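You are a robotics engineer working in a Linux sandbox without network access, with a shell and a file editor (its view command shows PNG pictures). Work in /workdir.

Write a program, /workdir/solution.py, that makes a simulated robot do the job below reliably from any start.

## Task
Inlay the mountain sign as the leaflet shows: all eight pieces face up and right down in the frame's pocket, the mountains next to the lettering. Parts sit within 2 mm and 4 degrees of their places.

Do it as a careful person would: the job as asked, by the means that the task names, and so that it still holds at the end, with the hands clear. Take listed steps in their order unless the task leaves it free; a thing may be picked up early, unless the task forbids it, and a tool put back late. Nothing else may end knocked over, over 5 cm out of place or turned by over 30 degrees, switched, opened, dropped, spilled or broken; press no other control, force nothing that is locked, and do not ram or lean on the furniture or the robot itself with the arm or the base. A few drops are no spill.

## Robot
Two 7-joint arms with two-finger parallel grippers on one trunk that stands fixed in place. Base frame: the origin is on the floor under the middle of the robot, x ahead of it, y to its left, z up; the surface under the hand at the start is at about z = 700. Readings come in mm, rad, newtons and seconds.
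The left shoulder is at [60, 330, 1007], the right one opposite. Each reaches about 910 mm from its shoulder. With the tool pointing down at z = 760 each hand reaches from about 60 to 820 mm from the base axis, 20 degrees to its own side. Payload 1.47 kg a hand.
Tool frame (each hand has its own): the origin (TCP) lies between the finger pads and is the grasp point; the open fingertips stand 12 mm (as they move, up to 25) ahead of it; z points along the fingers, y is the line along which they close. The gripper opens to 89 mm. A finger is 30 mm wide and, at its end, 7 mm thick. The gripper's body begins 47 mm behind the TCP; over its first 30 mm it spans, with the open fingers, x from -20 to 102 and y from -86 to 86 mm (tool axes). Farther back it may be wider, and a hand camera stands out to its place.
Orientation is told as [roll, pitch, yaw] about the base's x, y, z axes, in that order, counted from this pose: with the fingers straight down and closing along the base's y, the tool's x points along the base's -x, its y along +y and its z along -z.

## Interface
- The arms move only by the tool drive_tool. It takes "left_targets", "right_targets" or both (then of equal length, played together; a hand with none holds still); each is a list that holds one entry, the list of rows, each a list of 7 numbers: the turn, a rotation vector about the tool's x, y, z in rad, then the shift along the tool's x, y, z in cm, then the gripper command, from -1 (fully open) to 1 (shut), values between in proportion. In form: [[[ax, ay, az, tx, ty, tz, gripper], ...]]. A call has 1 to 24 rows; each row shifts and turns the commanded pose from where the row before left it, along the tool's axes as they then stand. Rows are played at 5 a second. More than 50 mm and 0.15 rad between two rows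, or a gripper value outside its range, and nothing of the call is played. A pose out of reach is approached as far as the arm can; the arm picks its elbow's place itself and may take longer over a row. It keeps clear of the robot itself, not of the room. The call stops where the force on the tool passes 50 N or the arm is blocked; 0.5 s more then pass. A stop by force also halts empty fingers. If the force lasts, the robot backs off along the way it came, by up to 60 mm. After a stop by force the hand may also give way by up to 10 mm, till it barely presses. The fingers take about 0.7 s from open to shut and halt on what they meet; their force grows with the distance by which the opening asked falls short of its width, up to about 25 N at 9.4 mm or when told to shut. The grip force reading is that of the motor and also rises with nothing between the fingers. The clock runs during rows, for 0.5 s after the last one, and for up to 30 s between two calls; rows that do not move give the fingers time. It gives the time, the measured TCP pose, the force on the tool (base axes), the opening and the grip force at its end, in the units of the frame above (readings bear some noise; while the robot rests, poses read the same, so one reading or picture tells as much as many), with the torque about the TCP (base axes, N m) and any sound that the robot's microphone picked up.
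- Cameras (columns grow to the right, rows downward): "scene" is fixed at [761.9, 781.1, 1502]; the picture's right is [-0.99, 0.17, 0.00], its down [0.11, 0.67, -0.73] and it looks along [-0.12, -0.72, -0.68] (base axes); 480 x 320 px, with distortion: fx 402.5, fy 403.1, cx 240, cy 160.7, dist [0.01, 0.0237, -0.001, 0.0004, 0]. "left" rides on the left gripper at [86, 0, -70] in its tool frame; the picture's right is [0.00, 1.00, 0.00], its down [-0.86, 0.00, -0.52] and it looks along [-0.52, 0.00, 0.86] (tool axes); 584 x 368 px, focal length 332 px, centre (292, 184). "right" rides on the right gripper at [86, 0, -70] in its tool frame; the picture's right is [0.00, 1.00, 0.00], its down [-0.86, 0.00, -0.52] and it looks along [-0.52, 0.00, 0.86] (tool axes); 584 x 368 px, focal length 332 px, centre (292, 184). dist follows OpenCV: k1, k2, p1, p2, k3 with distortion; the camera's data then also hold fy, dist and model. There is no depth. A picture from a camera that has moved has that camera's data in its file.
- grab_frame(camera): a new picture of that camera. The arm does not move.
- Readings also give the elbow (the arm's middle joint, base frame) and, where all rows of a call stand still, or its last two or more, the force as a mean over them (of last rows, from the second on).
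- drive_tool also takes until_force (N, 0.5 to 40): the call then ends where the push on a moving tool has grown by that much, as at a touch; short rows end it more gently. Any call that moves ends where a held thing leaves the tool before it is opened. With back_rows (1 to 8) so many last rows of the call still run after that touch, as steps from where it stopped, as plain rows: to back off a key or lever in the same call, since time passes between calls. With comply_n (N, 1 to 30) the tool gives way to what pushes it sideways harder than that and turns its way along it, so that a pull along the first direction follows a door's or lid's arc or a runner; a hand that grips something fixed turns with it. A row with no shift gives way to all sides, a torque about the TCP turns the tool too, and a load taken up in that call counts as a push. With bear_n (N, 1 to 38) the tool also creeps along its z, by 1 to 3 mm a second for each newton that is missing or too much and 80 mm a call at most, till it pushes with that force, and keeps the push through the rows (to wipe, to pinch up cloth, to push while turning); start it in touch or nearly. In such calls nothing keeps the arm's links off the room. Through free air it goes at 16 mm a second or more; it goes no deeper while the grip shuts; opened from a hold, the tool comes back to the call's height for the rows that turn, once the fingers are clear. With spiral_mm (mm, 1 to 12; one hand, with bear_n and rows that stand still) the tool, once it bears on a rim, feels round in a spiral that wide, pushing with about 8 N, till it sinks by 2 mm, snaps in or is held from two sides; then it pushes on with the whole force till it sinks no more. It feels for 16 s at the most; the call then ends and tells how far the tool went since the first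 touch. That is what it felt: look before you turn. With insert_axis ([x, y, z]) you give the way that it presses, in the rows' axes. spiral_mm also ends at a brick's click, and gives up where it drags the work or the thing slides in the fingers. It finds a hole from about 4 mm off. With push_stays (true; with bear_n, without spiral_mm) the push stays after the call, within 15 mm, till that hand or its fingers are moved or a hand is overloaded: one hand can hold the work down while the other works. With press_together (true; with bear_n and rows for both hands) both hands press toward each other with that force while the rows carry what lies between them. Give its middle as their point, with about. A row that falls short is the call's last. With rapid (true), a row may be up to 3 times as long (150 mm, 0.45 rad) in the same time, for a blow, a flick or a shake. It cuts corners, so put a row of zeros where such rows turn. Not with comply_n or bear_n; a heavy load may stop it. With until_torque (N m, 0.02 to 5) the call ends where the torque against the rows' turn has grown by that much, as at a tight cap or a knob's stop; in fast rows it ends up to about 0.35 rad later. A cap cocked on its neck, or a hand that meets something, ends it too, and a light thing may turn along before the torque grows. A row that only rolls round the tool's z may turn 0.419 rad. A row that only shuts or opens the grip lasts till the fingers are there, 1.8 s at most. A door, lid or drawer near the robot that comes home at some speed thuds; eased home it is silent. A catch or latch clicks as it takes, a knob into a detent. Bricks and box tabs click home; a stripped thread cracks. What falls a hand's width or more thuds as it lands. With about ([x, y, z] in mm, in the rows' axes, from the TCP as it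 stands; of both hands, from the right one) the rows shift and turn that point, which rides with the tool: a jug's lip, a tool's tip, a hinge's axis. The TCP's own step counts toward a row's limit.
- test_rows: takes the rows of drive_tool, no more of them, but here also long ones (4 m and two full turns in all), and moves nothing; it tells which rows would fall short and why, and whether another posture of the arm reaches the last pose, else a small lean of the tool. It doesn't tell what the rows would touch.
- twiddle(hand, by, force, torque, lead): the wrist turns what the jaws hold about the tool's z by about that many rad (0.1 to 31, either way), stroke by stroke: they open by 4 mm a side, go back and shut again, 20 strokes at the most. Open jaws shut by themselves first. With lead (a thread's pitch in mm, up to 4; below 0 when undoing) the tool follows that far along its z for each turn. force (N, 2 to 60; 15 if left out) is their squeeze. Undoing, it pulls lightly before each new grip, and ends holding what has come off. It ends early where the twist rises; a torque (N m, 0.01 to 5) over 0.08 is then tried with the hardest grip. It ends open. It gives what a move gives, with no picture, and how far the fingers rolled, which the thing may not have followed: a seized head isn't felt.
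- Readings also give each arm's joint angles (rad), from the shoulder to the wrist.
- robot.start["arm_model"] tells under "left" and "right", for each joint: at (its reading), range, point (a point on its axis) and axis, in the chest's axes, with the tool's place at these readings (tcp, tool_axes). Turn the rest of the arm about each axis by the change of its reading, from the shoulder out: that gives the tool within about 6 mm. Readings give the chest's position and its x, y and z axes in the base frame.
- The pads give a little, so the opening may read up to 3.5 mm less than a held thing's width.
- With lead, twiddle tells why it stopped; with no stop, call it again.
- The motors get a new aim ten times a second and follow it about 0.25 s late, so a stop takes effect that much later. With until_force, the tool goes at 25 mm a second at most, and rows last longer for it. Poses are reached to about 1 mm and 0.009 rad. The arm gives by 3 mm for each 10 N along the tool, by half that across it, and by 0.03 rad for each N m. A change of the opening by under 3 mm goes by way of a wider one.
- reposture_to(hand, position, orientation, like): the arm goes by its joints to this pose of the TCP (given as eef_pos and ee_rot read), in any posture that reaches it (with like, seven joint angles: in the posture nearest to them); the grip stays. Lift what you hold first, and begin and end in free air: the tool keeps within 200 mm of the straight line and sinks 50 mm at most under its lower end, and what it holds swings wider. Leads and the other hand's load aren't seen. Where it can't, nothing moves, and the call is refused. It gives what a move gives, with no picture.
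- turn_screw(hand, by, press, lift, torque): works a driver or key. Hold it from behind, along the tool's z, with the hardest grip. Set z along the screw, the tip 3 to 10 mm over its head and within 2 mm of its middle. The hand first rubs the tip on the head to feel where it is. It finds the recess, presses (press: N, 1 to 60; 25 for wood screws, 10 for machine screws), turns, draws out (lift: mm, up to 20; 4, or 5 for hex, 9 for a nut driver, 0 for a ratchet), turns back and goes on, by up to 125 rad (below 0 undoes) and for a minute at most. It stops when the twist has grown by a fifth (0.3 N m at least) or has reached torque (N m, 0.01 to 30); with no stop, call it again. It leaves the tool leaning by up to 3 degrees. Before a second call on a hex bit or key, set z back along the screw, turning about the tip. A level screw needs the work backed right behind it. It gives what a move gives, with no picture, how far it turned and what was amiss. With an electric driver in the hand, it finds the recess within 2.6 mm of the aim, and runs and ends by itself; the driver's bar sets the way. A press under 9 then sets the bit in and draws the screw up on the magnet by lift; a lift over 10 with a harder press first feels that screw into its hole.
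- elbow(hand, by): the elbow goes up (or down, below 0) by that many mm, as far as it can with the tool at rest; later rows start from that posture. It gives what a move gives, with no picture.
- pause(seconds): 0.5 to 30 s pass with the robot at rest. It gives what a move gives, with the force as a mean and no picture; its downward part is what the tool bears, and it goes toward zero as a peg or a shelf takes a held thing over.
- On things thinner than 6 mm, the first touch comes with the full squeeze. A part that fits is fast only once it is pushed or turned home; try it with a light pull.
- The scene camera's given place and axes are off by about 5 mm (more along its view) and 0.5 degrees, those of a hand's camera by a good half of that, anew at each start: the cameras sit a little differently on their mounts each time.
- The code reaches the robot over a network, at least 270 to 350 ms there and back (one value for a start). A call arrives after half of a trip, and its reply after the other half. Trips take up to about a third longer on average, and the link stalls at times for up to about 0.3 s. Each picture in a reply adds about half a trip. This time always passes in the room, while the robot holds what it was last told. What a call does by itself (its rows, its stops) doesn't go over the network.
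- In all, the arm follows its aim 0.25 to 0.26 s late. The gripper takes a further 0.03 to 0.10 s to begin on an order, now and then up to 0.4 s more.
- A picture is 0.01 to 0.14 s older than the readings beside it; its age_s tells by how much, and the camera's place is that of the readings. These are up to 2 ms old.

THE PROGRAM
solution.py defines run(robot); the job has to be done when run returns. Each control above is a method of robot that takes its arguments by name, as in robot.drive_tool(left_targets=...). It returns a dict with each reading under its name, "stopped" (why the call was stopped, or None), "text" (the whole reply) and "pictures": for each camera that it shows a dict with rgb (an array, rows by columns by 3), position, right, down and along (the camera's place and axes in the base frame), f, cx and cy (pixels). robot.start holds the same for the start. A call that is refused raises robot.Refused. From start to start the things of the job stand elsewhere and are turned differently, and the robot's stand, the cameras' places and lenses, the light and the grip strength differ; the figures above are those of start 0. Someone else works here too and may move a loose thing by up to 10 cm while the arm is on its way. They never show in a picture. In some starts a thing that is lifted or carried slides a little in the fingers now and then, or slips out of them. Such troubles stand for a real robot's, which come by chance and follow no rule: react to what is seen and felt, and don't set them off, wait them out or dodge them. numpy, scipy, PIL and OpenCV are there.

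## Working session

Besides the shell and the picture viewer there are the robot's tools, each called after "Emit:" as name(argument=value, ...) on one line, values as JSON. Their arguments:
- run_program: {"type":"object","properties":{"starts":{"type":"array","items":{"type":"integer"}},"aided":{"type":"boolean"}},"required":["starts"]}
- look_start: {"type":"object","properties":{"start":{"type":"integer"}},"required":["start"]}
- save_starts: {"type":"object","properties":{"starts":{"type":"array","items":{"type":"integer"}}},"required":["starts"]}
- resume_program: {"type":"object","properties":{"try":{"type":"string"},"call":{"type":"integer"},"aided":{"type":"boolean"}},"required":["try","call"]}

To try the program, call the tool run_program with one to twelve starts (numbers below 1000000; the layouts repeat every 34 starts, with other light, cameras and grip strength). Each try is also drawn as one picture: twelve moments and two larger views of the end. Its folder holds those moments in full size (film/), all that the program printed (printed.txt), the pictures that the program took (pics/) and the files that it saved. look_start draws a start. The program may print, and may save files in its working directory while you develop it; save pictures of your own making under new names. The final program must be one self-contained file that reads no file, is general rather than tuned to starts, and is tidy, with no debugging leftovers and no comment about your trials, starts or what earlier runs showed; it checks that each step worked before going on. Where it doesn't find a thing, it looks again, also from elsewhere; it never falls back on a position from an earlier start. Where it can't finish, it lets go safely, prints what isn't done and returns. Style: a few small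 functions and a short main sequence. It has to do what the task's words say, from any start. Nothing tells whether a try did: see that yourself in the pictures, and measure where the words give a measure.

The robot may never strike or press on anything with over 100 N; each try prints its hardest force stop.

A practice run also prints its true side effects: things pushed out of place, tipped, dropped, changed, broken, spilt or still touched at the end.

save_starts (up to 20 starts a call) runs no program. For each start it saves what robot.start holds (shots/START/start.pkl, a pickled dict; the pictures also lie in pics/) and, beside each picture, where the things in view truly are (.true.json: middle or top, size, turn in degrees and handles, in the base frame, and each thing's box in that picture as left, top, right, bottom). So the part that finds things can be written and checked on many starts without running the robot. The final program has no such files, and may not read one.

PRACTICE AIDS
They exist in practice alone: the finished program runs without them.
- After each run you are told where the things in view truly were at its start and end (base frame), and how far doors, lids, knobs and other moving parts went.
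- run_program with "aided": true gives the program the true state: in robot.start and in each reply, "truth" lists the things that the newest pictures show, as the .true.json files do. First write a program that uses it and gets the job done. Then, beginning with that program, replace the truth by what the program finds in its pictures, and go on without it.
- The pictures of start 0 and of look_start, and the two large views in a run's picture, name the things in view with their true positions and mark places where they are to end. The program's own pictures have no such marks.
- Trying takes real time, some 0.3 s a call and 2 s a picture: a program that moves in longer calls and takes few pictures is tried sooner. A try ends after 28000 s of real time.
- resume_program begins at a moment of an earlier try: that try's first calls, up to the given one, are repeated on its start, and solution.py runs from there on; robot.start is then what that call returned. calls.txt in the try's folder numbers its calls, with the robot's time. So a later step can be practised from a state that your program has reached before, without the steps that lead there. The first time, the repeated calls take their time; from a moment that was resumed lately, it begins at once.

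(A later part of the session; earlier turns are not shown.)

```bash
cd /workdir && cat src/d_plan.py
```

```text
# ---------------------------------------------------------------- planning

PINCH, DEEP = 6.0, 12.0             # how far below a piece's face the fingertips grip
WIDTH = STRIP - 2 * KERF
LIFT = 33.0                         # pieces are carried low, just clear of the others


def over_table(pose, boxes):
    """The hand's clearance over the table, which the fingers may come much nearer."""
    up = pose[2, :3] * [1, 0, 1] - [0, abs(pose[2, 1]), 0]
    heights = np.minimum(boxes[:, 0] * up, boxes[:, 1] * up).sum(1) + pose[2, 3] - TABLE
    return min(10 * (heights[:2].min() - 1), heights[2:].min() - 5)


class Bench:
    """What is known of the work place, and which arm is at work."""

    def __init__(self, robot):
        self.arms = [Arm(robot, "left"), Arm(robot, "right")]
        self.frame = Frame()
        self.pieces = [Piece(strip, sky) for sky in (False, True) for strip in range(4)]
        self.others = np.zeros((0, 3))      # points on everything else that stands up
        self.ground = []                    # places where things were seen to lie on the table
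        self.failed = []                    # poses of the hand at which a grasp went wrong
        self.active = self.plan = None
        self.surveyed = False
        self.refresh()

    @property
    def inlaid(self):
        return [piece for piece in self.pieces if piece.inlaid]

    @property
    def level(self):
        """The table's height."""
        return TABLE if self.frame.pose is None else self.frame.pose[2, 3]

    def refresh(self, without=None):
        """Gather the points that the hand has to keep clear of, each with a margin."""
        for piece in self.inlaid:
            piece.pose = self.frame.pose @ piece.slot
        things = [t for t in [self.frame, *self.pieces] if t.pose is not None and t is not without]
        known = np.concatenate([np.zeros((0, 3))] + [apply(t.pose, t.skin) for t in things])
        self.points = np.r_[known, self.others]
        self.margins = np.r_[np.zeros(len(known)), np.clip((self.others[:, 2] - TABLE) / 30, 0, 3)]
        self.tree = cKDTree(self.points)
        self.relief = Relief(things, self.level)

    def clearance(self, arm, pose, gap, load=None, above=0.0):
        """Free distance round the hand, its forearm and its load (points in tool axes)."""
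        boxes = hand_boxes(gap)
        _, _, wrist, forearm = arm.posture(pose)
        links = wrist - np.outer([0, 70, 140, 210], forearm)
        free = min(30.0, over_table(pose, boxes),
                   self.tree.query(links, distance_upper_bound=99)[0].min() - 68)
        if load is not None:
            distance, index = self.tree.query(apply(pose, load))
            ease = np.where(self.points[index, 2] < TABLE + 42, 3, 1)
            free = min(free, (ease * (distance - 3)).min(), apply(pose, load)[:, 2].min() - TABLE)
        local = apply(inverse(pose), self.points)
        local[:, 1] = np.abs(local[:, 1])
        near = ((local > boxes[:, 0].min(0) - 30) & (local < boxes[:, 1].max(0) + 30)).all(axis=1)
        near &= self.points[:, 2] > above
        if near.any():
            free = min(free, (box_distance(boxes, local[near]) - self.margins[near]).min())
        return free

    def crowding(self, arm, pose, gap):
        """A cost for having the hand near something tall."""
        return max(0, 20 - self.clearance(arm, pose, gap, above=TABLE + 42)) / 10


def raised(arm, pose, height):
    """The pose lifted to a height, and drawn toward the shoulder as far as the arm needs."""
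    pose = shift(z=max(0, height - pose[2, 3])) @ pose
    inward = unit((arm.shoulder - pose[:3, 3]) * [1, 1, 0])
    for _ in range(40):
        if arm.posture(pose)[0] < FULL_STRETCH:
            break
        pose = shift(*inward * 8) @ pose
    return pose


def detours(arm, start, end):
    """Lists of stops between two poses: straight, then ever higher and farther drawn back."""
    yield [start, end]
    low = max(start[2, 3], end[2, 3])
    for height in np.unique(np.minimum(low + np.r_[0, 10, 25:400:35], HIGH)):
        for back in ((0, 0), (70, 0), (0, 70), (140, 0), (0, 140), (140, 140)):
            stops = [pose @ shift(z=-by) for pose, by in zip((start, end), back)]
            if max(pose[2, 3] for pose in stops) <= height + 70:
                yield [start, *(raised(arm, pose, height) for pose in stops), end]


def route(bench, arm, start, roll, end, gap, load=None):
    """The lowest clear way between two poses as a list of poses, and whether even that is tight."""
    wanted = min([18] + [bench.clearance(arm, p, gap, load) for p in (start, end)]) - 2
    best, aligned = (-np.inf, None), arm.posture(start)[3] @ start[:3, 2]
    for stops in detours(arm, start, end):
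        path, angle, free = [], roll, wanted
        for a, b in zip(stops, stops[1:]):
            if np.abs(a - b).max() > 1e-3:
                leg, angle = arm.line(a, angle, b, step=40.0 if load is None else 30.0)
                path += leg
        for pose in path:
            if arm.posture(pose)[3] @ pose[:3, 2] > max(0.96, aligned):
                free = -np.inf              # the wrist would turn over
            if free > best[0]:
                free = min(free, bench.clearance(arm, pose, gap, load))
        if free == wanted:
            return path or [end], False
        best = max(best, (free, path), key=lambda way: way[0])
    return best[1], best[0] < min(wanted, 2) - 1


def sidesteps(arm, pose):
    """Three poses a little apart, for seeing in depth."""
    right, down = (pose @ arm.mount)[:3, :2].T
    outward = pose[:3, 3] - arm.shoulder
    return [shift(*65 * step) @ pose
            for step in (np.zeros(3), down * np.sign(down[2]), right * -np.sign(right @ outward))]


def stations(bench, view, count=7):
    """High poses of a hand from which the space round the frame is best seen, taken together."""
    arm, view, middle = view.arm, copy.copy(view), bench.frame.pose[:3, 3]
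    space = np.mgrid[-360:361:60, -360:361:60, 0:281:140].reshape(3, -1).T
    space = space[np.hypot(*space[:, :2].T) < 385] + middle
    poses, merits = [], []
    for x, y, azimuth, lean in itertools.product(range(-400, 1, 100), range(-300, 301, 100),
                                                 np.arange(12) * np.pi / 6, (-0.3, 0.1, 0.45, 0.75)):
        steps = sidesteps(arm, shift(middle[0] + x, middle[1] + y, HIGH) @ tool(azimuth, lean))
        if not all(arm.reaches(pose, EASY_STRETCH - 30) for pose in steps):
            continue
        sight = space - (steps[0] @ arm.mount)[:3, 3]
        distance = np.linalg.norm(sight, axis=1)
        merit = np.minimum(1, 450 / distance) * (distance > 220)
        merit *= np.where(space[:, 2] > middle[2], 1, -1.5 * sight[:, 2] / distance)
        for view.hand in steps:
            merit *= view.shows(view.project(np.eye(4), space), 12)
        poses.append(steps[0])
        merits.append(merit)
    chosen = []
    for _ in range(count):
        covered = np.max([np.zeros(len(space))] + [merits[k] for k in chosen], axis=0)
        chosen.append(np.maximum(merits, covered).sum(1).argmax())
    return sorted((poses[k] for k in chosen), key=lambda pose: arm.posture(pose)[1] * -np.sign(arm.roll))


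def viewpoints(bench, arm, target, distance, roll=None, lean=0.0, lowest=TABLE + 60):
    """Hand poses with the camera aimed at a point, those near this roll and lean first."""
    roll, found = arm.roll if roll is None else roll, []
    for azimuth, extra in itertools.product(np.radians(np.arange(0, 360, 15)),
                                            (0, -0.2, 0.2, -0.4, 0.4)):
        pose = tool(azimuth, lean + extra)
        pose = shift(*target - apply(pose @ arm.mount, np.array([0, 0, distance]))) @ pose
        if arm.reaches(pose, EASY_STRETCH - 15) and pose[2, 3] > lowest:
            found.append((abs(arm.posture(pose)[1] - roll) + 5 * abs(extra), pose))
    return (pose for _, pose in sorted(found, key=lambda f: f[0])
            if bench.clearance(arm, pose, OPEN) > 25)


def touching(bench, arm, point):
    """The handiest clear pose of the hand with the shut fingertips on a point."""
    found = []
    for azimuth, lean in itertools.product(np.arange(16) * np.pi / 8, (0, 0.15, -0.15, 0.3, -0.3)):
        pose = tool(heading(bench.frame.pose) + azimuth, lean)
        tip = np.array([12 * np.sign(lean), 0, fingertip(SHUT)])
        pose = shift(*point - apply(pose, tip) + [0, 0, 3 * np.sin(abs(lean))]) @ pose
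        if arm.reaches(pose, EASY_STRETCH + 5) and arm.reaches(shift(z=40) @ pose, FULL_STRETCH):
            found.append((abs(arm.posture(pose)[1] - arm.roll) + 4 * abs(lean), pose))
    for _, pose in sorted(found, key=lambda f: f[0]):
        if bench.clearance(arm, pose, SHUT, above=point[2] + 3) > 2:
            return pose
    raise Trouble("no room for the fingertips")


def pad_points(width, azimuth, lean, depth):
    """Tool pose that puts the pads' lowest corner so deep under z = 0, and the pad under z = 0."""
    pad = np.mgrid[-15:15.1:1.0, 0:1, -30:0.1:0.5].reshape(3, -1).T + [0, 0, fingertip(width)]
    pose = tool(azimuth, lean)
    pad = apply(pose, pad)
    rise = -depth - pad[:, 2].min()
    return shift(z=rise) @ pose, pad[pad[:, 2] + rise < 0]


def pinch(piece, azimuth, lean):
    """Tool pose in a piece's axes for a grip on the top of its two parallel sides.

    The fingers then fit over the neighbours: they stay short of the piece's underside by more
    than the pocket is shallower than it, and beside a sky piece they stay behind the peaks.
    """
    pose, pad = pad_points(WIDTH, azimuth, lean, PINCH)
    ys = np.sort(piece.outline[:, 1])
    if piece.sky:
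        along = ys[1] + 4 - pad_points(WIDTH, azimuth, lean, DEEP)[1][:, 1].min()
    else:
        along = min(0, ys[2] - 14) - pad[:, 1].mean()
    across = (piece.outline[:, 0].min() + piece.outline[:, 0].max()) / 2
    return shift(across, along, piece.height) @ pose


def jaws(piece):
    """Lines along which a piece can be squeezed: direction, middle, its depth, width and strain."""
    half = piece.height / 2
    yield np.array([0, 0, 1.0]), np.array([0, 0, half]), DEEP + 7, piece.height, 0.0
    square = [np.arctan2(*(b - a)[::-1]) % np.pi for a, b, _ in sides(piece.outline)]
    for azimuth in np.unique(np.round(np.r_[square, np.arange(24) * np.pi / 24], 5)):
        along, across = apply(turn(z=-azimuth), at_height(piece.outline, 0)).T[:2]
        width = np.ptp(across)
        one, other = along[across < across.min() + 0.01], along[across > across.max() - 0.01]
        low, high = max(one.min(), other.min()), min(one.max(), other.max())
        if low - high < 0.25 * width and width < OPEN - 9:
            strain = 0.4 * (4 - len(one) - len(other)) + 4 * max(0, low - high) / width
            spots = [((low + high) / 2, 0)]
            if high - low > 16:             # parallel sides: also at either end, and by the very top
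                spots = itertools.product((np.clip(0, low + 8, high - 8), low + 2, high - 2),
                                          (0, DEEP - PINCH))
            for spot, higher in spots:
                middle = apply(turn(z=azimuth), np.array([spot, across.min() + width / 2, half]))
                yield (turn(z=azimuth)[:3, 1], middle, half + higher, width,
                       strain + abs(spot) / 25 + higher / 4)


def holds(piece, up):
    """Deep grips from above on a piece: the tool's pose in its axes, width and strain."""
    for line, middle, depth, width, strain in jaws(piece):
        steep = line @ up
        if abs(steep) < 0.7:
            top, axes = unit(up - steep * line), np.eye(4)
            axes[:3] = np.c_[np.cross(line, top), line, top, middle + depth * top]
            for flip, lean in itertools.product((0, np.pi), np.radians(np.arange(-60, 46, 5))):
                pose, pad = pad_points(width, flip, lean, DEEP + 4 * abs(lean))
                yield (axes @ shift(*-pad[:, :2].mean(0)) @ pose, width,
                       strain + 2 * abs(lean) + 2 * abs(steep))


def attitudes(piece, pose):
    """How a piece that lies so may be let go on z = 0, in groups that are no worse than that.

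    The first group is flat, or leaning so as to fall face up; then on a side; then face down.
    """
    def tipped(angle):
        turns = [turn(-angle * y, angle * x) for _, _, (x, y) in sides(piece.outline)]
        return [shift(z=-apply(t, piece.corners)[:, 2].min()) @ t for t in turns]

    groups = [[np.eye(4)] + tipped(0.7) * int(slant(pose) > 0.3), tipped(np.pi / 2), tipped(np.pi)[:1]]
    return groups[:1 + round(slant(pose) / (np.pi / 2))]


class Plan:
    """One pick and place: the tool's pose in the piece's axes, and where the piece is to go."""

    def __init__(self, arm, grasp, width, cost, limit, goal=None):
        self.arm, self.grasp, self.width, self.cost, self.limit = arm, grasp, width, cost, limit
        self.goal = goal                    # a pose on the table, or None for its slot
        self.gap = self.origin = None       # the fingers' opening, and where the piece was taken


def hover(pose):
    """Where the hand waits before a grasp: back along the fingers, with the piece in view."""
    return pose @ shift(z=-60)


def lifted(pose):
    """Where the hand carries a piece that it takes up or lays down at this pose."""
    return pose @ shift(z=LIFT / pose[2, 2])


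def overhead(arm, pose):
    """Where the hand comes down from to reach this pose over the frame."""
    return raised(arm, pose, pose[2, 3] + LIFT)


def room_to_grasp(bench, plan, place):
    """The best opening of the fingers for a piece at a place, and the clearance with it."""
    pose, best = place @ plan.grasp, (-np.inf, None)
    if not (plan.arm.reaches(pose, plan.limit) and plan.arm.reaches(hover(pose), plan.limit)):
        return best
    if any(np.less(apart(pose, other), (8, 0.12)).all() for other in bench.failed):
        return best
    for spare in (9.0, 6.0, 3.5):
        gap = min(OPEN, plan.width + 2 * spare)
        free = (gap - plan.width) / 2 - 1
        for back in (0, 30, 60):
            if free > max(best[0], 0):
                free = min(free, bench.clearance(plan.arm, pose @ shift(z=-back), gap))
        best = max(best, (free, gap))
        if not -7 < free < 5:
            break
    return best


def slot_plans(bench, piece):
    """Pinches with which an arm can put a piece into its slot, the most comfortable first."""
    plans = []
    for arm, azimuth, lean in itertools.product(bench.arms, (np.pi / 2, -np.pi / 2),
                                                np.radians(np.arange(-20, 21, 4))):
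        grasp = pinch(piece, azimuth, lean)
        pose = bench.frame.pose @ piece.slot @ grasp
        if not (arm.reaches(pose, EASY_STRETCH + 5) and arm.reaches(shift(z=40) @ pose, FULL_STRETCH)):
            continue
        crowding = bench.crowding(arm, pose, WIDTH + 10)
        if crowding < 1.6:
            cost = (12 * lean ** 2 + 2 * abs(lean) + max(0, arm.posture(pose)[0] - 600) / 50
                    + crowding + 0.4 * (arm is not bench.active) + 0.3 * (not arm.calibrated))
            plans.append(Plan(arm, grasp, WIDTH, cost, EASY_STRETCH + 5))
    return sorted(plans, key=lambda p: p.cost)


def direct_plans(bench, piece):
    """Ways to take a piece from where it lies straight into its slot."""
    plans, possible = [], slot_plans(bench, piece) if slant(piece.pose) < 0.05 else []
    for plan in possible:
        if plan.cost > possible[0].cost + 1.5:
            break
        free, plan.gap = room_to_grasp(bench, plan, piece.pose)
        if free >= 2:
            rolls = [plan.arm.posture(place @ plan.grasp)[1]
                     for place in (piece.pose, bench.frame.pose @ piece.slot)]
            extra = (max(0, 5 - free) / 5 + 0.1 * abs(rolls[0] - rolls[1])
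                     + bench.crowding(plan.arm, piece.pose @ plan.grasp, plan.gap))
            plans.append((plan.cost + extra, plan))
    return [plan for _, plan in sorted(plans, key=lambda p: p[0])]


def astray(bench, spot):
    """How far a spot lies outside the part of the table on which the things were found."""
    hull = cv2.convexHull(np.array(bench.ground, np.float32))
    return max(0, -cv2.pointPolygonTest(hull, tuple(map(float, spot)), True))


def free_spots(bench):
    """Points of that part of the table, the roomiest first."""
    (x0, y0), (x1, y1) = np.min(bench.ground, axis=0), np.max(bench.ground, axis=0)
    spots = np.array([spot for spot in np.mgrid[x0:x1:12, y0:y1:12].reshape(2, -1).T
                      if astray(bench, spot) < 5])
    room = cKDTree(bench.points[:, :2]).query(spots)[0]
    chosen = []
    for spot in spots[np.argsort(-room)][:(room > 30).sum()]:
        if all(np.linalg.norm(spot - other) > 30 for other in chosen):
            chosen.append(spot)
    return chosen[:12]


def table_plans(bench, piece, pose, group):
    """Holds on a piece that lies so, each with an attitude to let go in as its goal, cheapest first."""
    plans = []
    for (grasp, width, strain), attitude in itertools.product(holds(piece, pose[2, :3]), group):
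        take, leave, boxes = pose @ grasp, shift(z=TABLE) @ attitude @ grasp, hand_boxes(width + 7)
        if leave[2, 2] < -0.48 and over_table(take, boxes) > 0 and over_table(leave, boxes) >= 4:
            cost = strain + 3 * (0 < slant(attitude) < 1) + 3 * max(0, leave[2, 2] + 0.7)
            plans += [Plan(arm, grasp, width, cost, FULL_STRETCH, attitude) for arm in bench.arms]
    return sorted(plans, key=lambda p: p.cost)


def resting_place(bench, piece, plan, attitude):
    """Where a piece held by this plan can be let go in this attitude, and be taken on from there."""
    if slant(attitude) < 1:
        rest, onward = np.eye(4), slot_plans(bench, piece)[:8]
    else:
        better = attitudes(piece, attitude)[-2]
        rest, onward = attitude, table_plans(bench, piece, shift(z=TABLE) @ attitude, better)[:16]
    ground, best = cKDTree(bench.points[:, :2]), (np.inf, None)
    for spot, extra in itertools.product(free_spots(bench), sorted(np.arange(-5, 7) * np.pi / 6, key=abs)):
        base = shift(*spot, bench.level) @ turn(z=heading(bench.frame.pose) + extra)
        margin = ground.query(apply(base @ rest, piece.shell)[:, :2])[0].min()
        way = apart(piece.pose @ plan.grasp, base @ attitude @ plan.grasp)
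        cost = max(0, 25 - margin) / 15 + (np.dot(way, (0.004, 0.5)) if slant(attitude) else 0.3 * abs(extra))
        if margin < 8 or cost >= best[0] or room_to_grasp(bench, plan, base @ attitude)[0] < 4:
            continue
        then = next((p for p in onward if room_to_grasp(bench, p, base @ rest)[0] >= 4), None)
        cost += then.cost - onward[0].cost if then else 5
        best = min(best, (cost, base @ attitude), key=lambda b: b[0])
    return best[1]


def fetch_plans(bench, piece):
    """Ways to bring a piece from an awkward place to a better one on the table."""
    for group in attitudes(piece, piece.pose):
        plans = []
        for plan in table_plans(bench, piece, piece.pose, group):
            arm, take = plan.arm, piece.pose @ plan.grasp
            free, plan.gap = room_to_grasp(bench, plan, piece.pose)
            if free > 0:
                plan.cost += (max(0, 6 - free) / 2 + 0.3 * (arm is not bench.active)
                              + bench.crowding(arm, take, plan.gap) / 2
                              + max(0, arm.posture(take)[0] - 615) / 30)
                plans.append(plan)
        for plan in sorted(plans, key=lambda p: p.cost)[:15]:
            plan.goal = resting_place(bench, piece, plan, plan.goal)
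            if plan.goal is not None:
                yield plan


def way_out(bench, piece):
    """The short slide that leaves a piece with the most room round it."""
    body = apply(piece.pose, piece.shell)
    walls = cKDTree(bench.points[bench.points[:, 2] > body[:, 2].min() + 3, :2])
    middle, best = body.mean(0)[:2], (0, np.zeros(2))
    for angle in np.arange(16) * np.pi / 8:
        before = 0
        for step in np.outer(np.arange(0, 41, 5), [np.cos(angle), np.sin(angle)]):
            distance = walls.query(body[:, :2] + step, distance_upper_bound=30)[0].clip(0, 30)
            room = distance.mean() + distance.min()
            if room < before - 0.5 or astray(bench, middle + step) > max(10, astray(bench, middle)):
                break
            best, before = max(best, (room, step), key=lambda b: b[0]), max(before, room)
    return best[1]
```

```bash
cd /workdir && cat src/e_job.py
```

```text
# ---------------------------------------------------------------- looking round

def way_to(bench, arm, pose):
    if arm.load is None:
        return route(bench, arm, arm.pose, arm.roll, pose, arm.gap)
    load = apply(inverse(arm.load.grasp), arm.load.shell)
    return route(bench, arm, arm.pose, arm.roll, pose, arm.read("finger_gap"), load)


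def travel(bench, arm, pose):
    """Go to a pose, feeling the way if it is tight."""
    path, tight = way_to(bench, arm, pose)
    if path is None:
        raise Trouble(f"no way for the {arm.side} arm")
    arm.follow(path, **{"until_force": 1.5 * TOUCH} if tight else {})
    arm.raise_elbow()


def try_travel(bench, arm, pose):
    """Go to a pose if there is a clear way and the robot says that it gets through."""
    path, tight = way_to(bench, arm, pose)
    if tight or not arm.can_follow([path]):
        return False
    arm.follow(path)
    arm.raise_elbow()
    return True


def rise(bench, arm):
    if arm.pose[2, 3] < HIGH - 10:
        travel(bench, arm, raised(arm, arm.pose, HIGH))


def park(bench, arm):
    """Take a hand up and back to its shoulder, out of the other's way."""
    place = shift(arm.shoulder[0] + 250, arm.shoulder[1] * 1.05, HIGH + 10)
    poses = [place @ tool(azimuth) for azimuth in np.radians(np.arange(0, 360, 10))]
    pose = min(filter(arm.reaches, poses), key=lambda p: abs(arm.posture(p)[1] - arm.roll))
    if arm.twisted:
        top = raised(arm, arm.pose, HIGH)
        arm.drive(way_to(bench, arm, top)[0] or glide(arm.pose, top))
        if arm.pose[2, 3] < HIGH - 40:
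            raise Trouble(f"the {arm.side} arm does not come up")
        arm.unwind(pose)
    elif apart(arm.pose, place)[0] > 30:
        if not bench.surveyed:
            rise(bench, arm)
        travel(bench, arm, pose)


def use(bench, arm):
    if bench.active is not arm:
        park(bench, next(other for other in bench.arms if other is not arm))
        bench.active = arm
    arm.raise_elbow()
    if arm.twisted:
        park(bench, arm)
    if not bench.surveyed:
        rise(bench, arm)


def look_at(bench, arm, target, distance, unlike=(), **wishes):
    """A view of a point from the first new viewpoint that the arm gets to, in a list."""
    poses = (pose for pose in viewpoints(bench, arm, target, distance, **wishes)
             if all(apart(pose @ arm.mount, view.camera)[0] > 70 for view in unlike))
    if any(try_travel(bench, arm, pose) for pose in itertools.islice(poses, 0, 30, 2)):
        return [arm.look()]
    return []


def nearest_arm(bench, point):
    return min(bench.arms, key=lambda arm: np.linalg.norm(point - arm.shoulder))


def find_frame(bench, views):
    """Look for the frame in these views, then from high over the rest of the table."""
    sweep = iter([(550, 150), (550, -150), (550, 400), (700, 0), (400, 0), (550, -400)])
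    spread, last = (FLAT, [bench.frame.pose]) if bench.surveyed else (LEVEL, [])
    while True:
        found = [s for view in views for s in sightings(bench.frame, [view], bench.level, spread, last)]
        score, pose = max(found, key=lambda s: s[0], default=(0, None))
        log("frame", [round(s[0], 2) for s in found], pose)
        if score > 0.65 - 0.01 * len(bench.inlaid):
            bench.frame.pose = pose
            return bench.refresh()
        spot = next(sweep, None)
        if spot is None:
            raise Trouble("the frame is not in sight")
        target = np.array([*spot, TABLE])
        use(bench, nearest_arm(bench, target))
        bench.active.gap = OPEN
        views = look_at(bench, bench.active, target, 480, lowest=HIGH - 10)


def circle(bench, arm, target, distance):
    """Up to three near views of a point from different sides."""
    views, side = [], np.sign(arm.roll)
    for roll, lean, share in ((0.9, -0.2, 1.0), (1.8, 0.15, 1.0), (2.5, -0.3, 1.1)):
        views += look_at(bench, arm, target, distance * share, views, roll=side * roll, lean=lean)
    return views


def touch(bench, arm, point, above):
    """Feel down onto a point with the shut fingertips. Returns how much higher they stop."""
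    pose = touching(bench, arm, point)
    arm.gap = SHUT
    travel(bench, arm, shift(z=above) @ pose)
    arm.feel(shift(z=-9) @ pose, TOUCH, step=2.0)
    log("touched", arm.pose[2, 3] - pose[2, 3], arm.read("wrist_force"), arm.reading["stopped"])
    return arm.pose[2, 3] - pose[2, 3]


def calibrate(bench, arm, views=()):
    """Find how the camera sits on the hand, from near views of the frame and a touch on it."""
    frame, reaches = bench.frame, (16, 8, 4, 3, 2, 2)
    arm.gap = SHUT
    near = circle(bench, arm, apply(frame.pose, np.array([0, 0, RIM])), 240)
    if len(near) < 2:
        raise Trouble(f"the {arm.side} hand gets no good look at the frame")
    views = [view.behind(bench.inlaid) for view in [*views, *near]]
    pose, support = fit(frame, frame.pose, views, FLAT if bench.surveyed else LEVEL, reaches, mount=True)
    log("mount", support, pose)
    if support < 0.6:
        arm.mount = arm.given_mount
        raise Trouble("the frame does not look the same from all sides")
    frame.pose = pose
    bench.refresh()
    if not bench.surveyed:
        height = touch(bench, arm, apply(pose, np.array([0, -64, RIM])), 20)
        arm.move(overhead(arm, arm.pose))
        if abs(height) > 5:
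            raise Trouble("the frame does not feel as high as it looks")
        frame.pose, support = fit(frame, shift(z=height) @ pose, views, FLAT, reaches, mount=True)
    log("calibrated", arm.side, support, inverse(arm.given_mount) @ arm.mount, frame.pose)
    arm.calibrated = True
    return near


def ready(bench, arm):
    use(bench, arm)
    if not arm.calibrated:
        calibrate(bench, arm)


def find_pieces(bench, views, seen=()):
    """Give each other loose piece that lies flat in view the best sighting that is left for it."""
    seen = list(seen)
    found = [(score, piece, pose) for piece in bench.pieces if not piece.inlaid and piece not in seen
             for score, pose in sightings(piece, views, bench.level, FLAT)]
    for score, piece, pose in sorted(found, key=lambda f: -f[0]):
        taken = any(apart(pose, other.pose)[0] < 25 for other in seen + bench.inlaid)
        moved = piece.pose is not None and apart(pose, piece.pose)[0] > 15
        if score > (0.84 if moved else 0.72) and piece not in seen and not taken:
            log("found", piece.name, score, pose)
            bench.ground += [pose[:2, 3]] * (piece.pose is None)
            piece.pose = pose
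            seen.append(piece)
    own = [apply(t.pose, t.skin) for t in [bench.frame, *seen]]
    bench.others = bench.others[cKDTree(np.concatenate(own)).query(bench.others)[0] > 15]
    bench.refresh()


def note_obstacles(bench, scans, clouds):
    """Keep the stereo points that stand over the table, in company, and that other views confirm."""
    views, rows = [scan[0] for scan in scans], []
    for view, cloud in zip(views, clouds):
        points = apply(view.camera, cloud)
        points = points[(points[:, 2] > bench.level + 10) & (points[:, 2] < HIGH - 35)]
        rows.append(np.c_[points, witnessed(points, [other for other in views if other is not view])])
    rows = np.concatenate(rows)
    rows = rows[np.unique(np.round(rows[:, :3] / 4), axis=0, return_index=True)[1]]
    points, tree = rows[:, :3], cKDTree(rows[:, :3])
    company, shown, confirmed = np.array([(len(near), *rows[near, 3:].sum(0))
                                          for near in tree.query_ball_point(points, 20)]).reshape(-1, 3).T
    adrift = (points[:, 2] > TABLE + 120) & (tree.query_ball_point(points, 100, return_length=True) < 60)
    own = cKDTree(apply(bench.frame.pose, bench.frame.skin)).query(points)[0] < 15
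    bench.others = points[(company >= 12) & (confirmed >= 0.75 * shown) & ~adrift & ~own]
    bench.refresh()


def survey(bench):
    """Find the frame, the pieces and whatever else stands near them."""
    find_frame(bench, [arm.look() for arm in bench.arms])
    arm = nearest_arm(bench, bench.frame.pose[:3, 3])
    arm.gap = OPEN
    use(bench, arm)
    scans = [[arm.look() for step in sidesteps(arm, pose) if try_travel(bench, arm, step)]
             for pose in stations(bench, arm.look())]
    scans = [scan for scan in scans if len(scan) == 3]
    if len(scans) < 4:
        raise Trouble("too few viewpoints")
    views = [scan[0] for scan in scans]
    arm.white = table_white(np.concatenate([view.rgb for view in views]))
    clouds = [stereo(scan[0], scan[1:]) for scan in scans]
    find_frame(bench, views)
    note_obstacles(bench, scans, clouds)
    near = calibrate(bench, arm, views)
    note_obstacles(bench, scans, clouds)
    bench.ground.append(bench.frame.pose[:2, 3])
    find_pieces(bench, views + near)
    bench.surveyed = True


def overview(bench, distance):
    """Find the frame again. Returns the view that was taken of its last place, in a list."""
    bench.refresh()
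    use(bench, bench.active)
    bench.active.gap = OPEN
    views = look_at(bench, bench.active, bench.frame.pose[:3, 3], distance)
    find_frame(bench, views)
    return views


def search(bench, piece, spot):
    """Look closely round a spot. Returns whether the piece lies there."""
    target = np.r_[spot[:2], bench.level + RIM]
    arms = [arm for arm in (bench.active, *bench.arms) if list(viewpoints(bench, arm, target, 280))]
    if not arms:
        return False
    ready(bench, arms[0])
    arms[0].gap = OPEN
    views = circle(bench, arms[0], target, 280)
    if not views:
        return False
    guesses = [pose for _, pose in sightings(piece, views, bench.level, FLAT)[:2]]
    guesses += [bench.frame.pose @ piece.slot] * (not piece.pressed)
    bench.refresh(without=piece)
    merit, support, pose = locate(piece, [view.among(bench.relief) for view in views],
                                  spot[:2], bench.level, guesses)
    log("located", piece.name, merit, support, pose, None if pose is None else inverse(bench.frame.pose @ piece.slot) @ pose)
    found = bool(merit > 1.65 and support > 0.55)
    if found:
        piece.pose = pose
    find_pieces(bench, views, [piece] * found)
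    return found


def seek(bench, piece):
    """Find the frame again, then a piece: where it was last, and else all round the frame."""
    overview(bench, 380)
    spots = [apply(bench.frame.pose, 210 * np.array([np.cos(angle), np.sin(angle), 0]))
             for angle in np.arange(6) * np.pi / 3 - np.pi / 2]
    spots.insert(0, bench.frame.pose[:3, 3])
    for spot in spots if piece.pose is None else [piece.pose[:3, 3], *spots]:
        last = piece.pose
        if search(bench, piece, spot) or (piece.pose is not last and search(bench, piece, piece.pose[:3, 3])):
            return
    raise Trouble(f"the {piece.name} is not in sight")
```

```bash
cd /workdir && cat src/f_work.py; cat dev/logpatch.py; cat dev/ed.py; cat dev/brief.sh
```

```text
# ---------------------------------------------------------------- handling the pieces

# Offsets from each piece's slot along the frame's x and y: where it comes down beside its
# neighbours, and where it enters the pocket after easing them aside.
WAYS_IN = {False: [((1.5, 1.5), (1.2, 1.2)), ((8.0, 1.5), (-0.5, 1.5)),
                   ((8.0, 1.5), (-0.7, 1.5)), ((8.0, 1.5), (-1.0, 1.5))],
           True: [((-5.0, 4.0), (0.9, -0.7)), ((4.0, 7.0), (0.3, -1.1)),
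                  ((3.5, 7.0), (0.0, -1.1)), ((5.0, 3.5), (-0.6, -0.6))]}
SNUG = (-0.5, -0.6)                                     # where a mountain is let go
HELD = np.array([1, 1, 0.2, 0.01, 0.003, 0.003])        # spreads of a piece that sits fast
SLID = np.array([10, 1, 6, 0.01, 0.3, 0.01])            # and of one that slides, in tool axes


def track(thing, pose, view, spread):
    """The pose of a thing that is where it is expected, or nearly so."""
    fits = [fit(thing, pose, [view], spread, (4, 3, 2), within=1.3)]
    if fits[0][1] < 0.8:
        fits.append(fit(thing, pose, [view], spread, (24, 12, 6, 4, 3, 2), within=1.3))
    found, support = max(fits, key=lambda f: f[1] + 0.08 * (f is fits[0]))
    log("  track", thing.name, [f[1] for f in fits], inverse(pose) @ found)
    if support < (0.45 if apart(fits[0][0], fits[-1][0])[0] < 0.5 else 0.6):
        raise Trouble(f"the {thing.name} is not where it was")
    return found


def watch(arm):
    """See how the piece sits in the fingers. Returns the view."""
    view, piece = arm.look(), arm.load
    expected = view.hand @ inverse(piece.grasp)
    pose, support = fit(piece, expected, [view], HELD, (4, 3, 2))
    log("  watch", piece.name, support, inverse(expected) @ pose)
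    if support < 0.75:
        slid, other = fit(piece, expected, [view], SLID, (24, 12, 6, 4, 3, 2), axes=piece.grasp)
        moved = np.abs(view.project(slid, piece.corners) - view.project(pose, piece.corners)).max()
        log("  slid?", other, moved, inverse(expected) @ slid)
        if other > support + 0.15 and moved > 4:
            pose, support = slid, other
    if support < 0.35:
        raise Trouble(f"the {piece.name} sits badly in the fingers")
    piece.pose, piece.grasp = pose, inverse(pose) @ view.hand
    return view


def feasible(bench, piece, plan):
    """Whether there is a way through all poses of a plan, and the robot says that it gets through."""
    arm, take = plan.arm, piece.pose @ plan.grasp
    leave = (bench.frame.pose @ piece.slot if plan.goal is None else plan.goal) @ plan.grasp
    arrive = overhead(arm, leave) if plan.goal is None else lifted(leave)
    come, tight = route(bench, arm, arm.pose, arm.roll, hover(take), plan.gap)
    if not tight:
        carry, tight = route(bench, arm, lifted(take), arm.posture(take)[1], arrive, plan.width,
                             apply(inverse(plan.grasp), piece.shell))
    return not tight and arm.can_follow([come, [take], [lifted(take), *carry], [leave]])


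def choose_plan(bench, piece):
    bench.refresh(without=piece)
    for plan in itertools.chain(direct_plans(bench, piece)[:6], fetch_plans(bench, piece)):
        bench.refresh()
        ready(bench, plan.arm)
        bench.refresh(without=piece)
        log("PLAN", piece.name, plan.arm.side, plan.cost, plan.width, plan.gap, plan.grasp, plan.goal)
        if feasible(bench, piece, plan):
            return plan
    return None


def pick(bench, piece, plan):
    def aim():
        if slant(piece.pose) < 0.01:
            piece.pose = track(piece, piece.pose, arm.look().among(bench.relief), FLAT)
        return piece.pose @ plan.grasp

    arm = plan.arm
    arm.gap = plan.gap
    travel(bench, arm, hover(piece.pose @ plan.grasp))
    pose = aim()
    if arm.feel(pose, TOUCH) and arm.feel(pose, TOUCH):
        log("met", inverse(pose) @ arm.pose, arm.read("wrist_force"))
        bench.failed.append(pose)
        arm.move(hover(pose))
        raise Trouble(f"the fingers met something beside the {piece.name}")
    pose = aim()                        # shutting on a piece that has moved would fling it away
    arm.settle(pose)
    held = arm.close_on(plan.width)
    plan.origin, piece.grasp = piece.pose, inverse(piece.pose) @ arm.pose
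    log("gripped", arm.read("finger_gap"), plan.width, inverse(plan.grasp) @ piece.grasp, arm.read("wrist_force"))
    if not held or arm.pose[2, 3] > pose[2, 3] + 1.5:
        bench.failed.append(pose)
        arm.grip(plan.gap)
        arm.move(hover(pose))
        raise Trouble(f"the fingers missed the {piece.name}")
    arm.load, piece.pressed = piece, False
    clear = shift(z=10 if piece.pose[2, 3] > bench.level + 5 else 2) @ pose
    arm.follow(glide(arm.pose, clear, step=12) + glide(clear, lifted(clear), step=12))
    watch(arm)


def lay(bench, plan, place):
    """Set the held piece down on the table and let go of it."""
    arm, piece = plan.arm, plan.arm.load
    pose = place @ piece.grasp
    travel(bench, arm, lifted(pose))
    if not arm.feel(shift(z=6) @ pose, TOUCH):
        arm.feel(shift(z=-4) @ pose, TOUCH, step=1.0)
    log("laid", inverse(place) @ arm.pose @ inverse(piece.grasp))
    if arm.pose[2, 3] > pose[2, 3] + 12:
        arm.move(hover(pose))
        bench.others = np.r_[bench.others, apply(place, piece.face[::5] * [1, 1, 0.6])]
        raise Trouble(f"something lies where the {piece.name} was to be laid")
    piece.pose = place
    arm.grip(plan.gap)
    arm.move(hover(arm.pose))


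def put_aside(bench, plan):
    """Lay the held piece down wherever there is room."""
    piece = plan.arm.load
    bench.refresh(without=piece)
    places = (resting_place(bench, piece, plan, attitude)
              for group in attitudes(piece, plan.origin) for attitude in group)
    lay(bench, plan, next((place for place in places if place is not None), plan.origin))


def insert(bench, arm):
    """Start the held piece into its slot and let go of it there."""
    def hand(offset, height):
        """The hand's pose with the piece's underside so high over the frame's face."""
        return bench.frame.pose @ shift(*offset, RIM - FLOOR + height) @ piece.slot @ piece.grasp

    def look():
        view = watch(arm).behind([piece, *bench.inlaid])
        bench.frame.pose = track(bench.frame, bench.frame.pose, view, SETTLED)
        bench.refresh(without=piece)

    def where():
        return inverse(hand((0, 0), 0) @ inverse(piece.grasp)) @ arm.pose @ inverse(piece.grasp), arm.lowest - face, arm.read("wrist_force"), bool(arm.reading["stopped"])

    piece = arm.load
    # The fingertips come down as far as the left neighbour's face, if there is one.
    face = bench.level + FLOOR + piece.height - (0 if piece.strip else PINCH - 2)
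    beside, first = np.array(WAYS_IN[piece.sky][piece.strip])
    x, y = 1.2 * unit(first - beside)
    travel(bench, arm, overhead(arm, hand(beside, FLOOR - RIM)))
    for aim in first + [(0, 0), (x, y), (x - y, y + x), (x + y, y - x)]:
        look()
        arm.move(hand(beside, 20))
        arm.settle(hand(beside, 20))
        if arm.feel(shift(z=-17) @ arm.pose, TOUCH, step=3.0):
            beside = 1.7 * beside
        else:
            look()
            arm.feel(hand(aim, 2), 2 * TOUCH, step=1.5)
            arm.settle(hand(aim, 2))
            log("aimed", *where())
            arm.feel(shift(z=face - 1.5 - arm.lowest) @ arm.pose, 1.5 * TOUCH, step=1.0)
        log("entered", *where())
        if arm.lowest < face + 0.7 or arm.pose[2, 3] < hand(aim, -2)[2, 3]:
            step = (0, 0) if piece.sky else hand(SNUG, 0)[:2, 3] - arm.pose[:2, 3]
            arm.feel(shift(*step, float(arm.read("wrist_force")[2] > 3)) @ arm.pose, TOUCH, step=1.0)
            log("rested", *where())
            piece.pose = bench.frame.pose @ piece.slot
            arm.grip(WIDTH + 7)
            return arm.move(shift(z=14) @ arm.pose)
        arm.move(shift(z=hand(aim, 22)[2, 3] - arm.pose[2, 3]) @ arm.pose)
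    raise Trouble(f"the {piece.name} does not go into its slot")


def drag(arm, step):
    """Slide what lies under the fingertips along, bearing lightly on it."""
    arm.drive(glide(arm.pose, shift(*step) @ arm.pose, step=2.0), rest=3, bear_n=TOUCH)


def press(bench, arm, piece):
    """Push a piece home with the shut fingertips, and feel that it is right down."""
    spot, slot = np.array([0, 4 * piece.sky, piece.height]), bench.frame.pose @ piece.slot
    bench.refresh(without=piece)
    start, home = apply(piece.pose, spot), apply(slot, spot)
    height = touch(bench, arm, start, 16) + start[2] - home[2]
    off = np.linalg.norm((home - start)[:2])
    slide = height > -1.5 and off > (1 if height > 1.5 else 2.5)
    if slide:
        drag(arm, (home - start)[:2] * (1 + 1 / off))
        log("slid", height, arm.lowest - home[2], arm.read("wrist_force"))
    piece.pressed, piece.inlaid = True, abs(height) < 1.5 and not slide
    arm.move(overhead(arm, arm.pose))
    if not piece.inlaid:
        raise Trouble(f"the {piece.name} is not seen to be right home")


def nudge(bench, piece):
    """Drag a piece that the fingers cannot get round to where there is more room."""
    body = apply(piece.pose, piece.shell)
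    middle = body.mean(0)
    middle[2] = body[np.hypot(*(body - middle)[:, :2].T) < 12, 2].max()
    arm = nearest_arm(bench, middle)
    ready(bench, arm)
    bench.refresh(without=piece)
    step = way_out(bench, piece)
    log("nudge", piece.name, step)
    if abs(touch(bench, arm, middle, 16)) < 8:
        drag(arm, step)
        piece.pose = shift(*step) @ piece.pose
    arm.move(overhead(arm, arm.pose))
    seek(bench, piece)


def advance(bench, piece):
    """Inlay a piece, or first bring it to a place from where that can be done."""
    distance, angle = apart(piece.pose, bench.frame.pose @ piece.slot)
    if distance < (2.5 if piece.pressed else 9) and angle < 0.3:
        return press(bench, bench.active, piece)
    bench.plan = plan = choose_plan(bench, piece)
    if plan is None:
        return nudge(bench, piece)
    pick(bench, piece, plan)
    if plan.goal is None:
        insert(bench, plan.arm)
        press(bench, plan.arm, piece)
    else:
        lay(bench, plan, plan.goal)
        if slant(plan.goal) > 0.05:
            seek(bench, piece)


def inspect(bench):
    """Look at the sign, and take back the tick from each piece that does not show in its slot."""
    views = overview(bench, 300)
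    for piece in bench.inlaid:
        bench.refresh(without=piece)
        for view in views:
            pose, support = fit(piece, piece.pose, [view.among(bench.relief)], FLAT, (4, 3, 2))
            colour = sample(view.masks[piece.colour], view.project(pose, piece.face)).mean()
            log("inspect", piece.name, support, colour, inverse(piece.pose) @ pose)
            piece.inlaid = support > 0.4 and colour > 0.6 and apart(pose, piece.pose)[0] < 4
        piece.pressed = False


def free_hand(bench):
    """Draw the working hand back, and lay down what it holds."""
    for arm in bench.arms:
        if arm.pose[2, 3] < bench.level + 90:
            arm.feel(raised(arm, arm.pose @ shift(z=-20), arm.pose[2, 3] + 30), 3 * TOUCH)
        if arm.load:
            put_aside(bench, bench.plan)


def recover(bench, piece):
    free_hand(bench)
    seek(bench, piece)


def persist(robot, step, remedy, tries):
    """Call step until it returns without trouble, with the remedy in between."""
    for attempt in range(tries):
        try:
            if attempt:
                remedy()
            return step()
        except (Trouble, robot.Refused) as trouble:
            print(f"Looking again: {trouble}.")
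    raise Trouble("too many tries")


def inlay(bench, piece):
    if piece.pose is None:
        raise Trouble(f"the {piece.name} has not been seen yet")
    for _ in range(5):
        if not piece.inlaid:
            advance(bench, piece)
    if not piece.inlaid:
        raise Trouble(f"the {piece.name} cannot be brought to a handy place")


def inlay_all(robot, bench):
    for piece in bench.pieces:
        persist(robot, lambda: inlay(bench, piece), lambda: recover(bench, piece), 10)


def withdraw(bench):
    free_hand(bench)
    bench.refresh()
    if bench.active:
        park(bench, bench.active)


def run(robot):
    bench = Bench(robot)
    try:
        persist(robot, lambda: survey(bench), lambda: free_hand(bench), 3)
        inlay_all(robot, bench)
        persist(robot, lambda: inspect(bench), lambda: free_hand(bench), 3)
        inlay_all(robot, bench)
    except Trouble as trouble:
        print(f"Giving up: {trouble}.")
    try:
        persist(robot, lambda: withdraw(bench), lambda: None, 3)
    except Trouble:
        print("Not done: the hand could not be drawn back.")
    for piece in bench.pieces:
        if not piece.inlaid:
            print(f"Not done: the {piece.name} is not inlaid.")
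import pickle as _pk
np.set_printoptions(precision=2,suppress=True,linewidth=200)
def _fmt(x):
    if isinstance(x,str): return x[:70]
    if isinstance(x,np.ndarray) and x.shape==(4,4):
        r=rotvec(x)
        if abs(x[2,2])>.5 and x[2,2]>0: return f"<{x[0,3]:.1f} {x[1,3]:.1f} {x[2,3]:.1f} yaw {np.degrees(heading(x)):.1f} tilt {np.degrees(x[2,0]):.1f},{np.degrees(x[2,1]):.1f}>"
        return f"<{x[0,3]:.1f} {x[1,3]:.1f} {x[2,3]:.1f} az {np.degrees(np.arctan2(-x[1,0],-x[0,0])):.1f} z {x[0,2]:.2f},{x[1,2]:.2f}>"
    if isinstance(x,(float,np.floating)): return f"{x:.2f}"
    if isinstance(x,(list,tuple)): return '['+' '.join(map(_fmt,x))+']'
    return str(x)
_S={'n':0,'clock':0,'views':[]}
def log(*a): print(f"[{_S['n']} {_S['clock']:.0f}s]",*map(_fmt,a))
class _Proxy:
    def __init__(s,r): s._r=r; s.start=r.start; s.Refused=r.Refused
    def __getattr__(s,k):
        f=getattr(s._r,k)
        def g(**kw):
            _S['n']+=1; r=f(**kw); _S['clock']=r.get('clock',_S['clock'])
            if k=='test_rows' and 'short' in r['text']: print('  test:',r['text'][:300])
            if r.get('stopped') and 'as much as was asked' not in r['stopped']: print('  STOP',r['stopped'][:200])
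            return r
        return g
_look=Arm.look
def _look2(self):
    pic=self.robot.grab_frame(camera=self.side)["pictures"][self.side]
    _S['views'].append(dict(n=_S['n'],side=self.side,pic={k:v for k,v in pic.items() if k!='rgb'},jpg=cv2.imencode('.png',pic['rgb'])[1],given=self.given_mount,mount=self.mount,white=self.white,gap=self.read("finger_gap"),pos=self.read("eef_pos"),rot=self.read("ee_rot")))
    return View(self,pic)
Arm.look=_look2
_follow=Arm.follow
def _follow2(self,poses,**o):
    if o: log('TIGHT')
    try: _follow(self,poses,**o)
    finally:
        if len(poses)>6:
            s,r,_,_=self.posture(self.pose)
            log('  at',self.side,self.pose,f'stretch {s:.0f} roll {r:.2f}/{self.roll:.2f}')
Arm.follow=_follow2
_track=track
def track(thing,pose,view,*a,**k):
    r=None
    try:
        r=_track(thing,pose,view,*a,**k); return r
    finally: _S.setdefault('tracks',[]).append((len(_S['views'])-1,thing.name,pose,r))
_watch=watch
def watch(arm):
    piece=arm.load; g=piece.grasp; ok=False
    try:
        v=_watch(arm); ok=True; return v
    finally: _S.setdefault('tracks',[]).append((len(_S['views'])-1,piece.name,arm.pose@inverse(g),piece.pose if ok else None))
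_run=run
_Bench=Bench
class Bench(_Bench):
    def __init__(s,r): _Bench.__init__(s,r); _S['bench']=s
def run(robot):
    try: _run(_Proxy(robot))
    finally:
        b=_S.get('bench')
        _pk.dump(dict(views=_S['views'],others=b.others,tracks=_S.get('tracks'),poses=[t.pose for t in [b.frame,*b.pieces]],ground=b.ground),open('dbg.pkl','wb'))
def edit(p, pairs):
    p='/workdir/src/'+p; s=open(p).read()
    for a,b in pairs:
        assert s.count(a)==1,(p,s.count(a),a)
        s=s.replace(a,b)
    open(p,'w').write(s)
def between(p,a,b):
    s=open('/workdir/src/'+p).read(); i=s.index(a); return s[i:s.index(b,i)]
#!/bin/sh
# one line per event of some runs
for r in "$@"; do echo "== $r"; grep -E "Looking again|TIGHT|nudge|STOP|Not done|Giving|located|PLAN|FLIP|slid |laid|test:" /workdir/runs/$r/printed.txt | grep -v "on purpose\|STOP.*left the tool" | sed -E 's/(blue|brown|red) (sky|mountain) piece /\2/; s/Looking again/!!/; s/mountain/M/; s/sky/S/' | awk '{ if ($3=="located") {print $1,"loc",$4,$5,$6,$9,$10,$11,$12,$13} else if ($3=="PLAN"||$3=="FLIP") {print $1,$3,$4,$5,$6,$7,$8,($NF=="None"?"slot":"table " $(NF-4) " " $(NF-1) " " $NF)} else if ($3=="laid") {print "laid",$4,$5,$6} else print substr($0,1,120) }' | tr '\n' '|' | cut -c1-4500; echo; done
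```

```bash
cd /workdir && dev/brief.sh 027_start36 027_start53; grep -n "watch\|slid?" runs/027_start53/printed.txt | awk '{print $1,$3,$4,$5,$6,$7,$8,$9}' | head -80
```

```text
== 027_start36
  test: left hand would fall short: row 6, 8, 9, 10 (row 6: the arm would meet the other arm; short by 6.0 mm and 0.035 |  test: left hand would fall short: row 6 (row 6: the arm would meet the other arm; short by 6.0 mm and 0.035 rad; anoth|[97 FLIP M1 1 left 73.48 <19.5 table 721.9 z 0.71,0.71>|!!: the left arm fell short.|[111 loc M1 2.81 0.76 699.4 yaw -172.2 tilt 0.0,0.0>|[113 PLAN M1 right 0.40 39.70 57.70 slot|[142 PLAN M2 right 0.00 39.70 57.70 slot|!!: the M2 slipped out of the fingers.|[167 loc M2 2.90 0.95 699.5 yaw -124.0 tilt -0.0,-0.0>|[167 PLAN M2 right 0.51 39.70 46.70 slot|[194 FLIP M3 1 right 39.70 <-1.2 table 727.8 z 0.71,-0.70>|laid <0.6 1.1 -0.2|[222 loc M3 2.66 0.87 727.8 az -135.2 z 0.70,-0.71>|[222 PLAN M3 right 3.20 39.70 57.70 table 717.8 tilt 0.0,36.9>|laid <-0.3 -0.0 0.2|[249 loc M3 2.87 0.90 699.7 yaw 43.2 tilt -0.0,0.0>|[249 PLAN M3 right 0.00 39.70 57.70 slot|[279 PLAN M4 right 2.10 48.70 66.70 table 699.7 tilt 0.0,0.0>|laid <-1.7 -0.5 -0.0|[296 PLAN M4 right 0.00 39.70 57.70 slot|[319 PLAN S1 right 0.51 39.70 57.70 slot|[345 FLIP S2 1 left 39.70 <-2.1 table 722.7 z -0.26,-0.97>|!!: the left arm fell short.|laid <0.1 0.8 6.1|!!: the left arm does not come up.|[384 loc S2 3.02 0.88 699.7 yaw -164.2 tilt -0.0,-0.0>|[385 PLAN S2 right 0.40 39.70 57.70 slot|[414 FLIP S3 1 right 39.70 <1.3 table 724.3 z -0.26,-0.97>|laid <-0.1 -13.0 14.8|!!: something lies where the S3 was to be laid.|laid <0.5 -0.4 -0.1|[449 loc S3 2.88 0.75 699.6 yaw -134.6 tilt 0.0,0.0>|[449 PLAN S3 right 0.00 39.70 57.70 slot|[478 FLIP S4 1 right 39.70 <-2.1 table 728.9 z 0.26,-0.97>|laid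 <-1.3 1.3 0.5|[505 loc S4 2.70 0.79 728.9 az 17.2 z 0.30,-0.96>|[505 PLAN S4 right 3.17 39.70 57.70 table 718.5 tilt 0.0,-36.9>|laid <-0.9 -0.2 0.2|[532 loc S4 2.98 0.78 699.7 yaw -129.3 tilt -0.0,-0.0>|[532 PLAN S4 right 0.00 39.70 57.70 slot|

== 027_start53
!!: the M1 has not been seen yet.|[97 loc M1 2.03 0.80 699.3 yaw -15.8 tilt -0.0,0.0>|[97 PLAN M1 right 1.94 39.70 57.70 table 699.3 tilt 0.0,0.0>|laid <-1.3 -0.1 0.2|[115 PLAN M1 right 0.20 39.70 57.70 slot|[139 PLAN M2 right 0.00 39.70 57.70 slot|!!: the M2 is not where it was.|[154 loc M2 2.78 0.79 699.4 yaw -157.0 tilt -0.0,0.0>|[164 PLAN M2 left 0.70 39.70 57.70 slot|!!: the M2 sits badly in the fingers.|laid <-0.4 0.2 0.4|[197 loc M2 2.94 0.96 699.2 yaw -130.9 tilt -0.0,-0.0>|[197 PLAN M2 left 0.00 39.70 57.70 slot|[221 FLIP M3 1 left 39.70 <-1.2 table 727.2 z 0.20,0.98>|laid <-1.0 0.1 0.8|[247 loc M3 2.68 0.85 728.2 az -11.9 z 0.21,0.98>|[247 PLAN M3 left 3.21 39.70 57.70 table 717.2 tilt 0.0,36.9>|laid <-0.5 0.5 0.4|[274 loc M3 2.76 0.99 700.8 yaw 166.0 tilt 0.6,0.9>|[274 PLAN M3 left 0.00 39.70 57.70 slot|[299 PLAN M4 right 1.39 48.70 66.70 table 699.2 tilt 0.0,0.0>|!!: the M4 slipped out of the fingers.|[322 loc M4 2.68 0.75 699.2 yaw -111.4 tilt 0.0,-0.0>|[322 PLAN M4 right 0.51 39.70 46.70 slot|[348 FLIP S1 1 right 39.70 <2.7 table 726.4 z 0.75,-0.66>|laid <0.1 -2.3 0.8|[374 loc S1 2.62 0.78 726.9 az 50.3 z 0.77,-0.64>|[374 PLAN S1 right 3.19 18.00 36.00 table 716.7 tilt 0.0,-36.9>|!!: the S1 sits badly in the fingers.|laid <0.4 -0.2 0.2|[399 loc S1 2.88 0.81 699.2 yaw -140.6 tilt -0.0,-0.0>|[399 PLAN S1 right 0.00 39.70 57.70 slot|[427 PLAN S2 left 0.31 39.70 57.70 table 699.2 tilt 0.0,0.0>|laid <-1.3 0.3 0.2|[446 PLAN S2 right 0.40 39.70 57.70 slot|[471 PLAN S3 right 0.51 39.70 57.70 slot|[493 PLAN S4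 right 0.00 39.70 57.70 slot|

47:[108 watch brown mountain piece 1 1.00 <0.9
56:[125 watch brown mountain piece 1 0.79 <-0.4
58:[127 watch brown mountain piece 1 0.78 <0.1
60:[130 watch brown mountain piece 1 0.73 <-0.1
61:[130 slid? 0.80 0.98 <0.1 -0.6 0.6 yaw
95:[174 watch red mountain piece 2 0.68 <-0.3
96:[174 slid? 0.85 2.39 <-0.5 -0.8 -0.9 yaw
98:[176 watch red mountain piece 2 0.47 <-0.1
99:[176 slid? 0.79 2.59 <-0.5 -0.2 -0.4 yaw
101:[179 watch red mountain piece 2 0.34 <0.0
102:[179 slid? 0.87 3.13 <-0.5 0.1 1.1 yaw
126:[207 watch red mountain piece 2 0.59 <-0.7
127:[207 slid? 0.80 1.64 <-1.1 -1.1 -0.8 yaw
129:[209 watch red mountain piece 2 0.60 <0.0
130:[209 slid? 0.81 2.37 <-0.6 -0.7 -0.6 yaw
132:[212 watch red mountain piece 2 0.62 <-0.1
133:[212 slid? 0.89 4.68 <-0.4 0.1 1.7 yaw
146:[230 watch brown mountain piece 3 0.84 <-0.0
166:[257 watch brown mountain piece 3 0.91 <0.5
185:[283 watch brown mountain piece 3 0.83 <-0.5
187:[285 watch brown mountain piece 3 0.69 <0.1
188:[285 slid? 0.86 0.95 <0.1 -0.8 -1.0 yaw
190:[289 watch brown mountain piece 3 0.67 <0.0
191:[289 slid? 0.83 1.57 <0.2 -1.5 -1.4 yaw
222:[332 watch red mountain piece 4 0.57 <0.1
223:[332 slid? 0.80 1.59 <-0.1 1.5 -0.2 yaw
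225:[334 watch red mountain piece 4 0.42 <0.3
226:[334 slid? 0.78 7.55 <-0.3 -0.3 -2.4 yaw
228:[339 watch red mountain piece 4 0.78 <0.0
241:[357 watch blue sky piece 1 0.09 <-0.3
242:[357 slid? 0.52 65.56 <0.3 -2.6 -9.7 yaw
260:[382 watch blue sky piece 1 0.23 <-0.0
261:[382 slid? 1.00 3.81 <0.4 0.6 -0.9 yaw
282:[410 watch blue sky piece 1 0.59 <-0.7
283:[410 slid? 0.89 2.86 <-1.0 -1.3 -0.2 yaw
285:[412 watch blue sky piece 1 0.89 <-0.1
287:[415 watch blue sky piece 1 0.86 <-0.1
300:[438 watch blue sky piece 2 0.76 <0.4
310:[458 watch blue sky piece 2 0.72 <0.6
311:[458 slid? 0.87 1.41 <0.7 0.3 -0.2 yaw
313:[460 watch blue sky piece 2 0.82 <-0.0
315:[463 watch blue sky piece 2 0.90 <0.0
327:[480 watch blue sky piece 3 0.69 <-0.8
328:[480 slid? 0.87 2.24 <-1.3 1.6 -0.9 yaw
330:[482 watch blue sky piece 3 0.76 <0.0
332:[485 watch blue sky piece 3 0.55 <-0.3
333:[485 slid? 0.43 28.32 <0.2 -3.3 5.1 yaw
345:[504 watch blue sky piece 4 0.88 <1.3
347:[506 watch blue sky piece 4 0.63 <0.0
348:[506 slid? 0.76 1.25 <-0.2 -0.4 0.7 yaw
350:[510 watch blue sky piece 4 0.90 <-0.0
```

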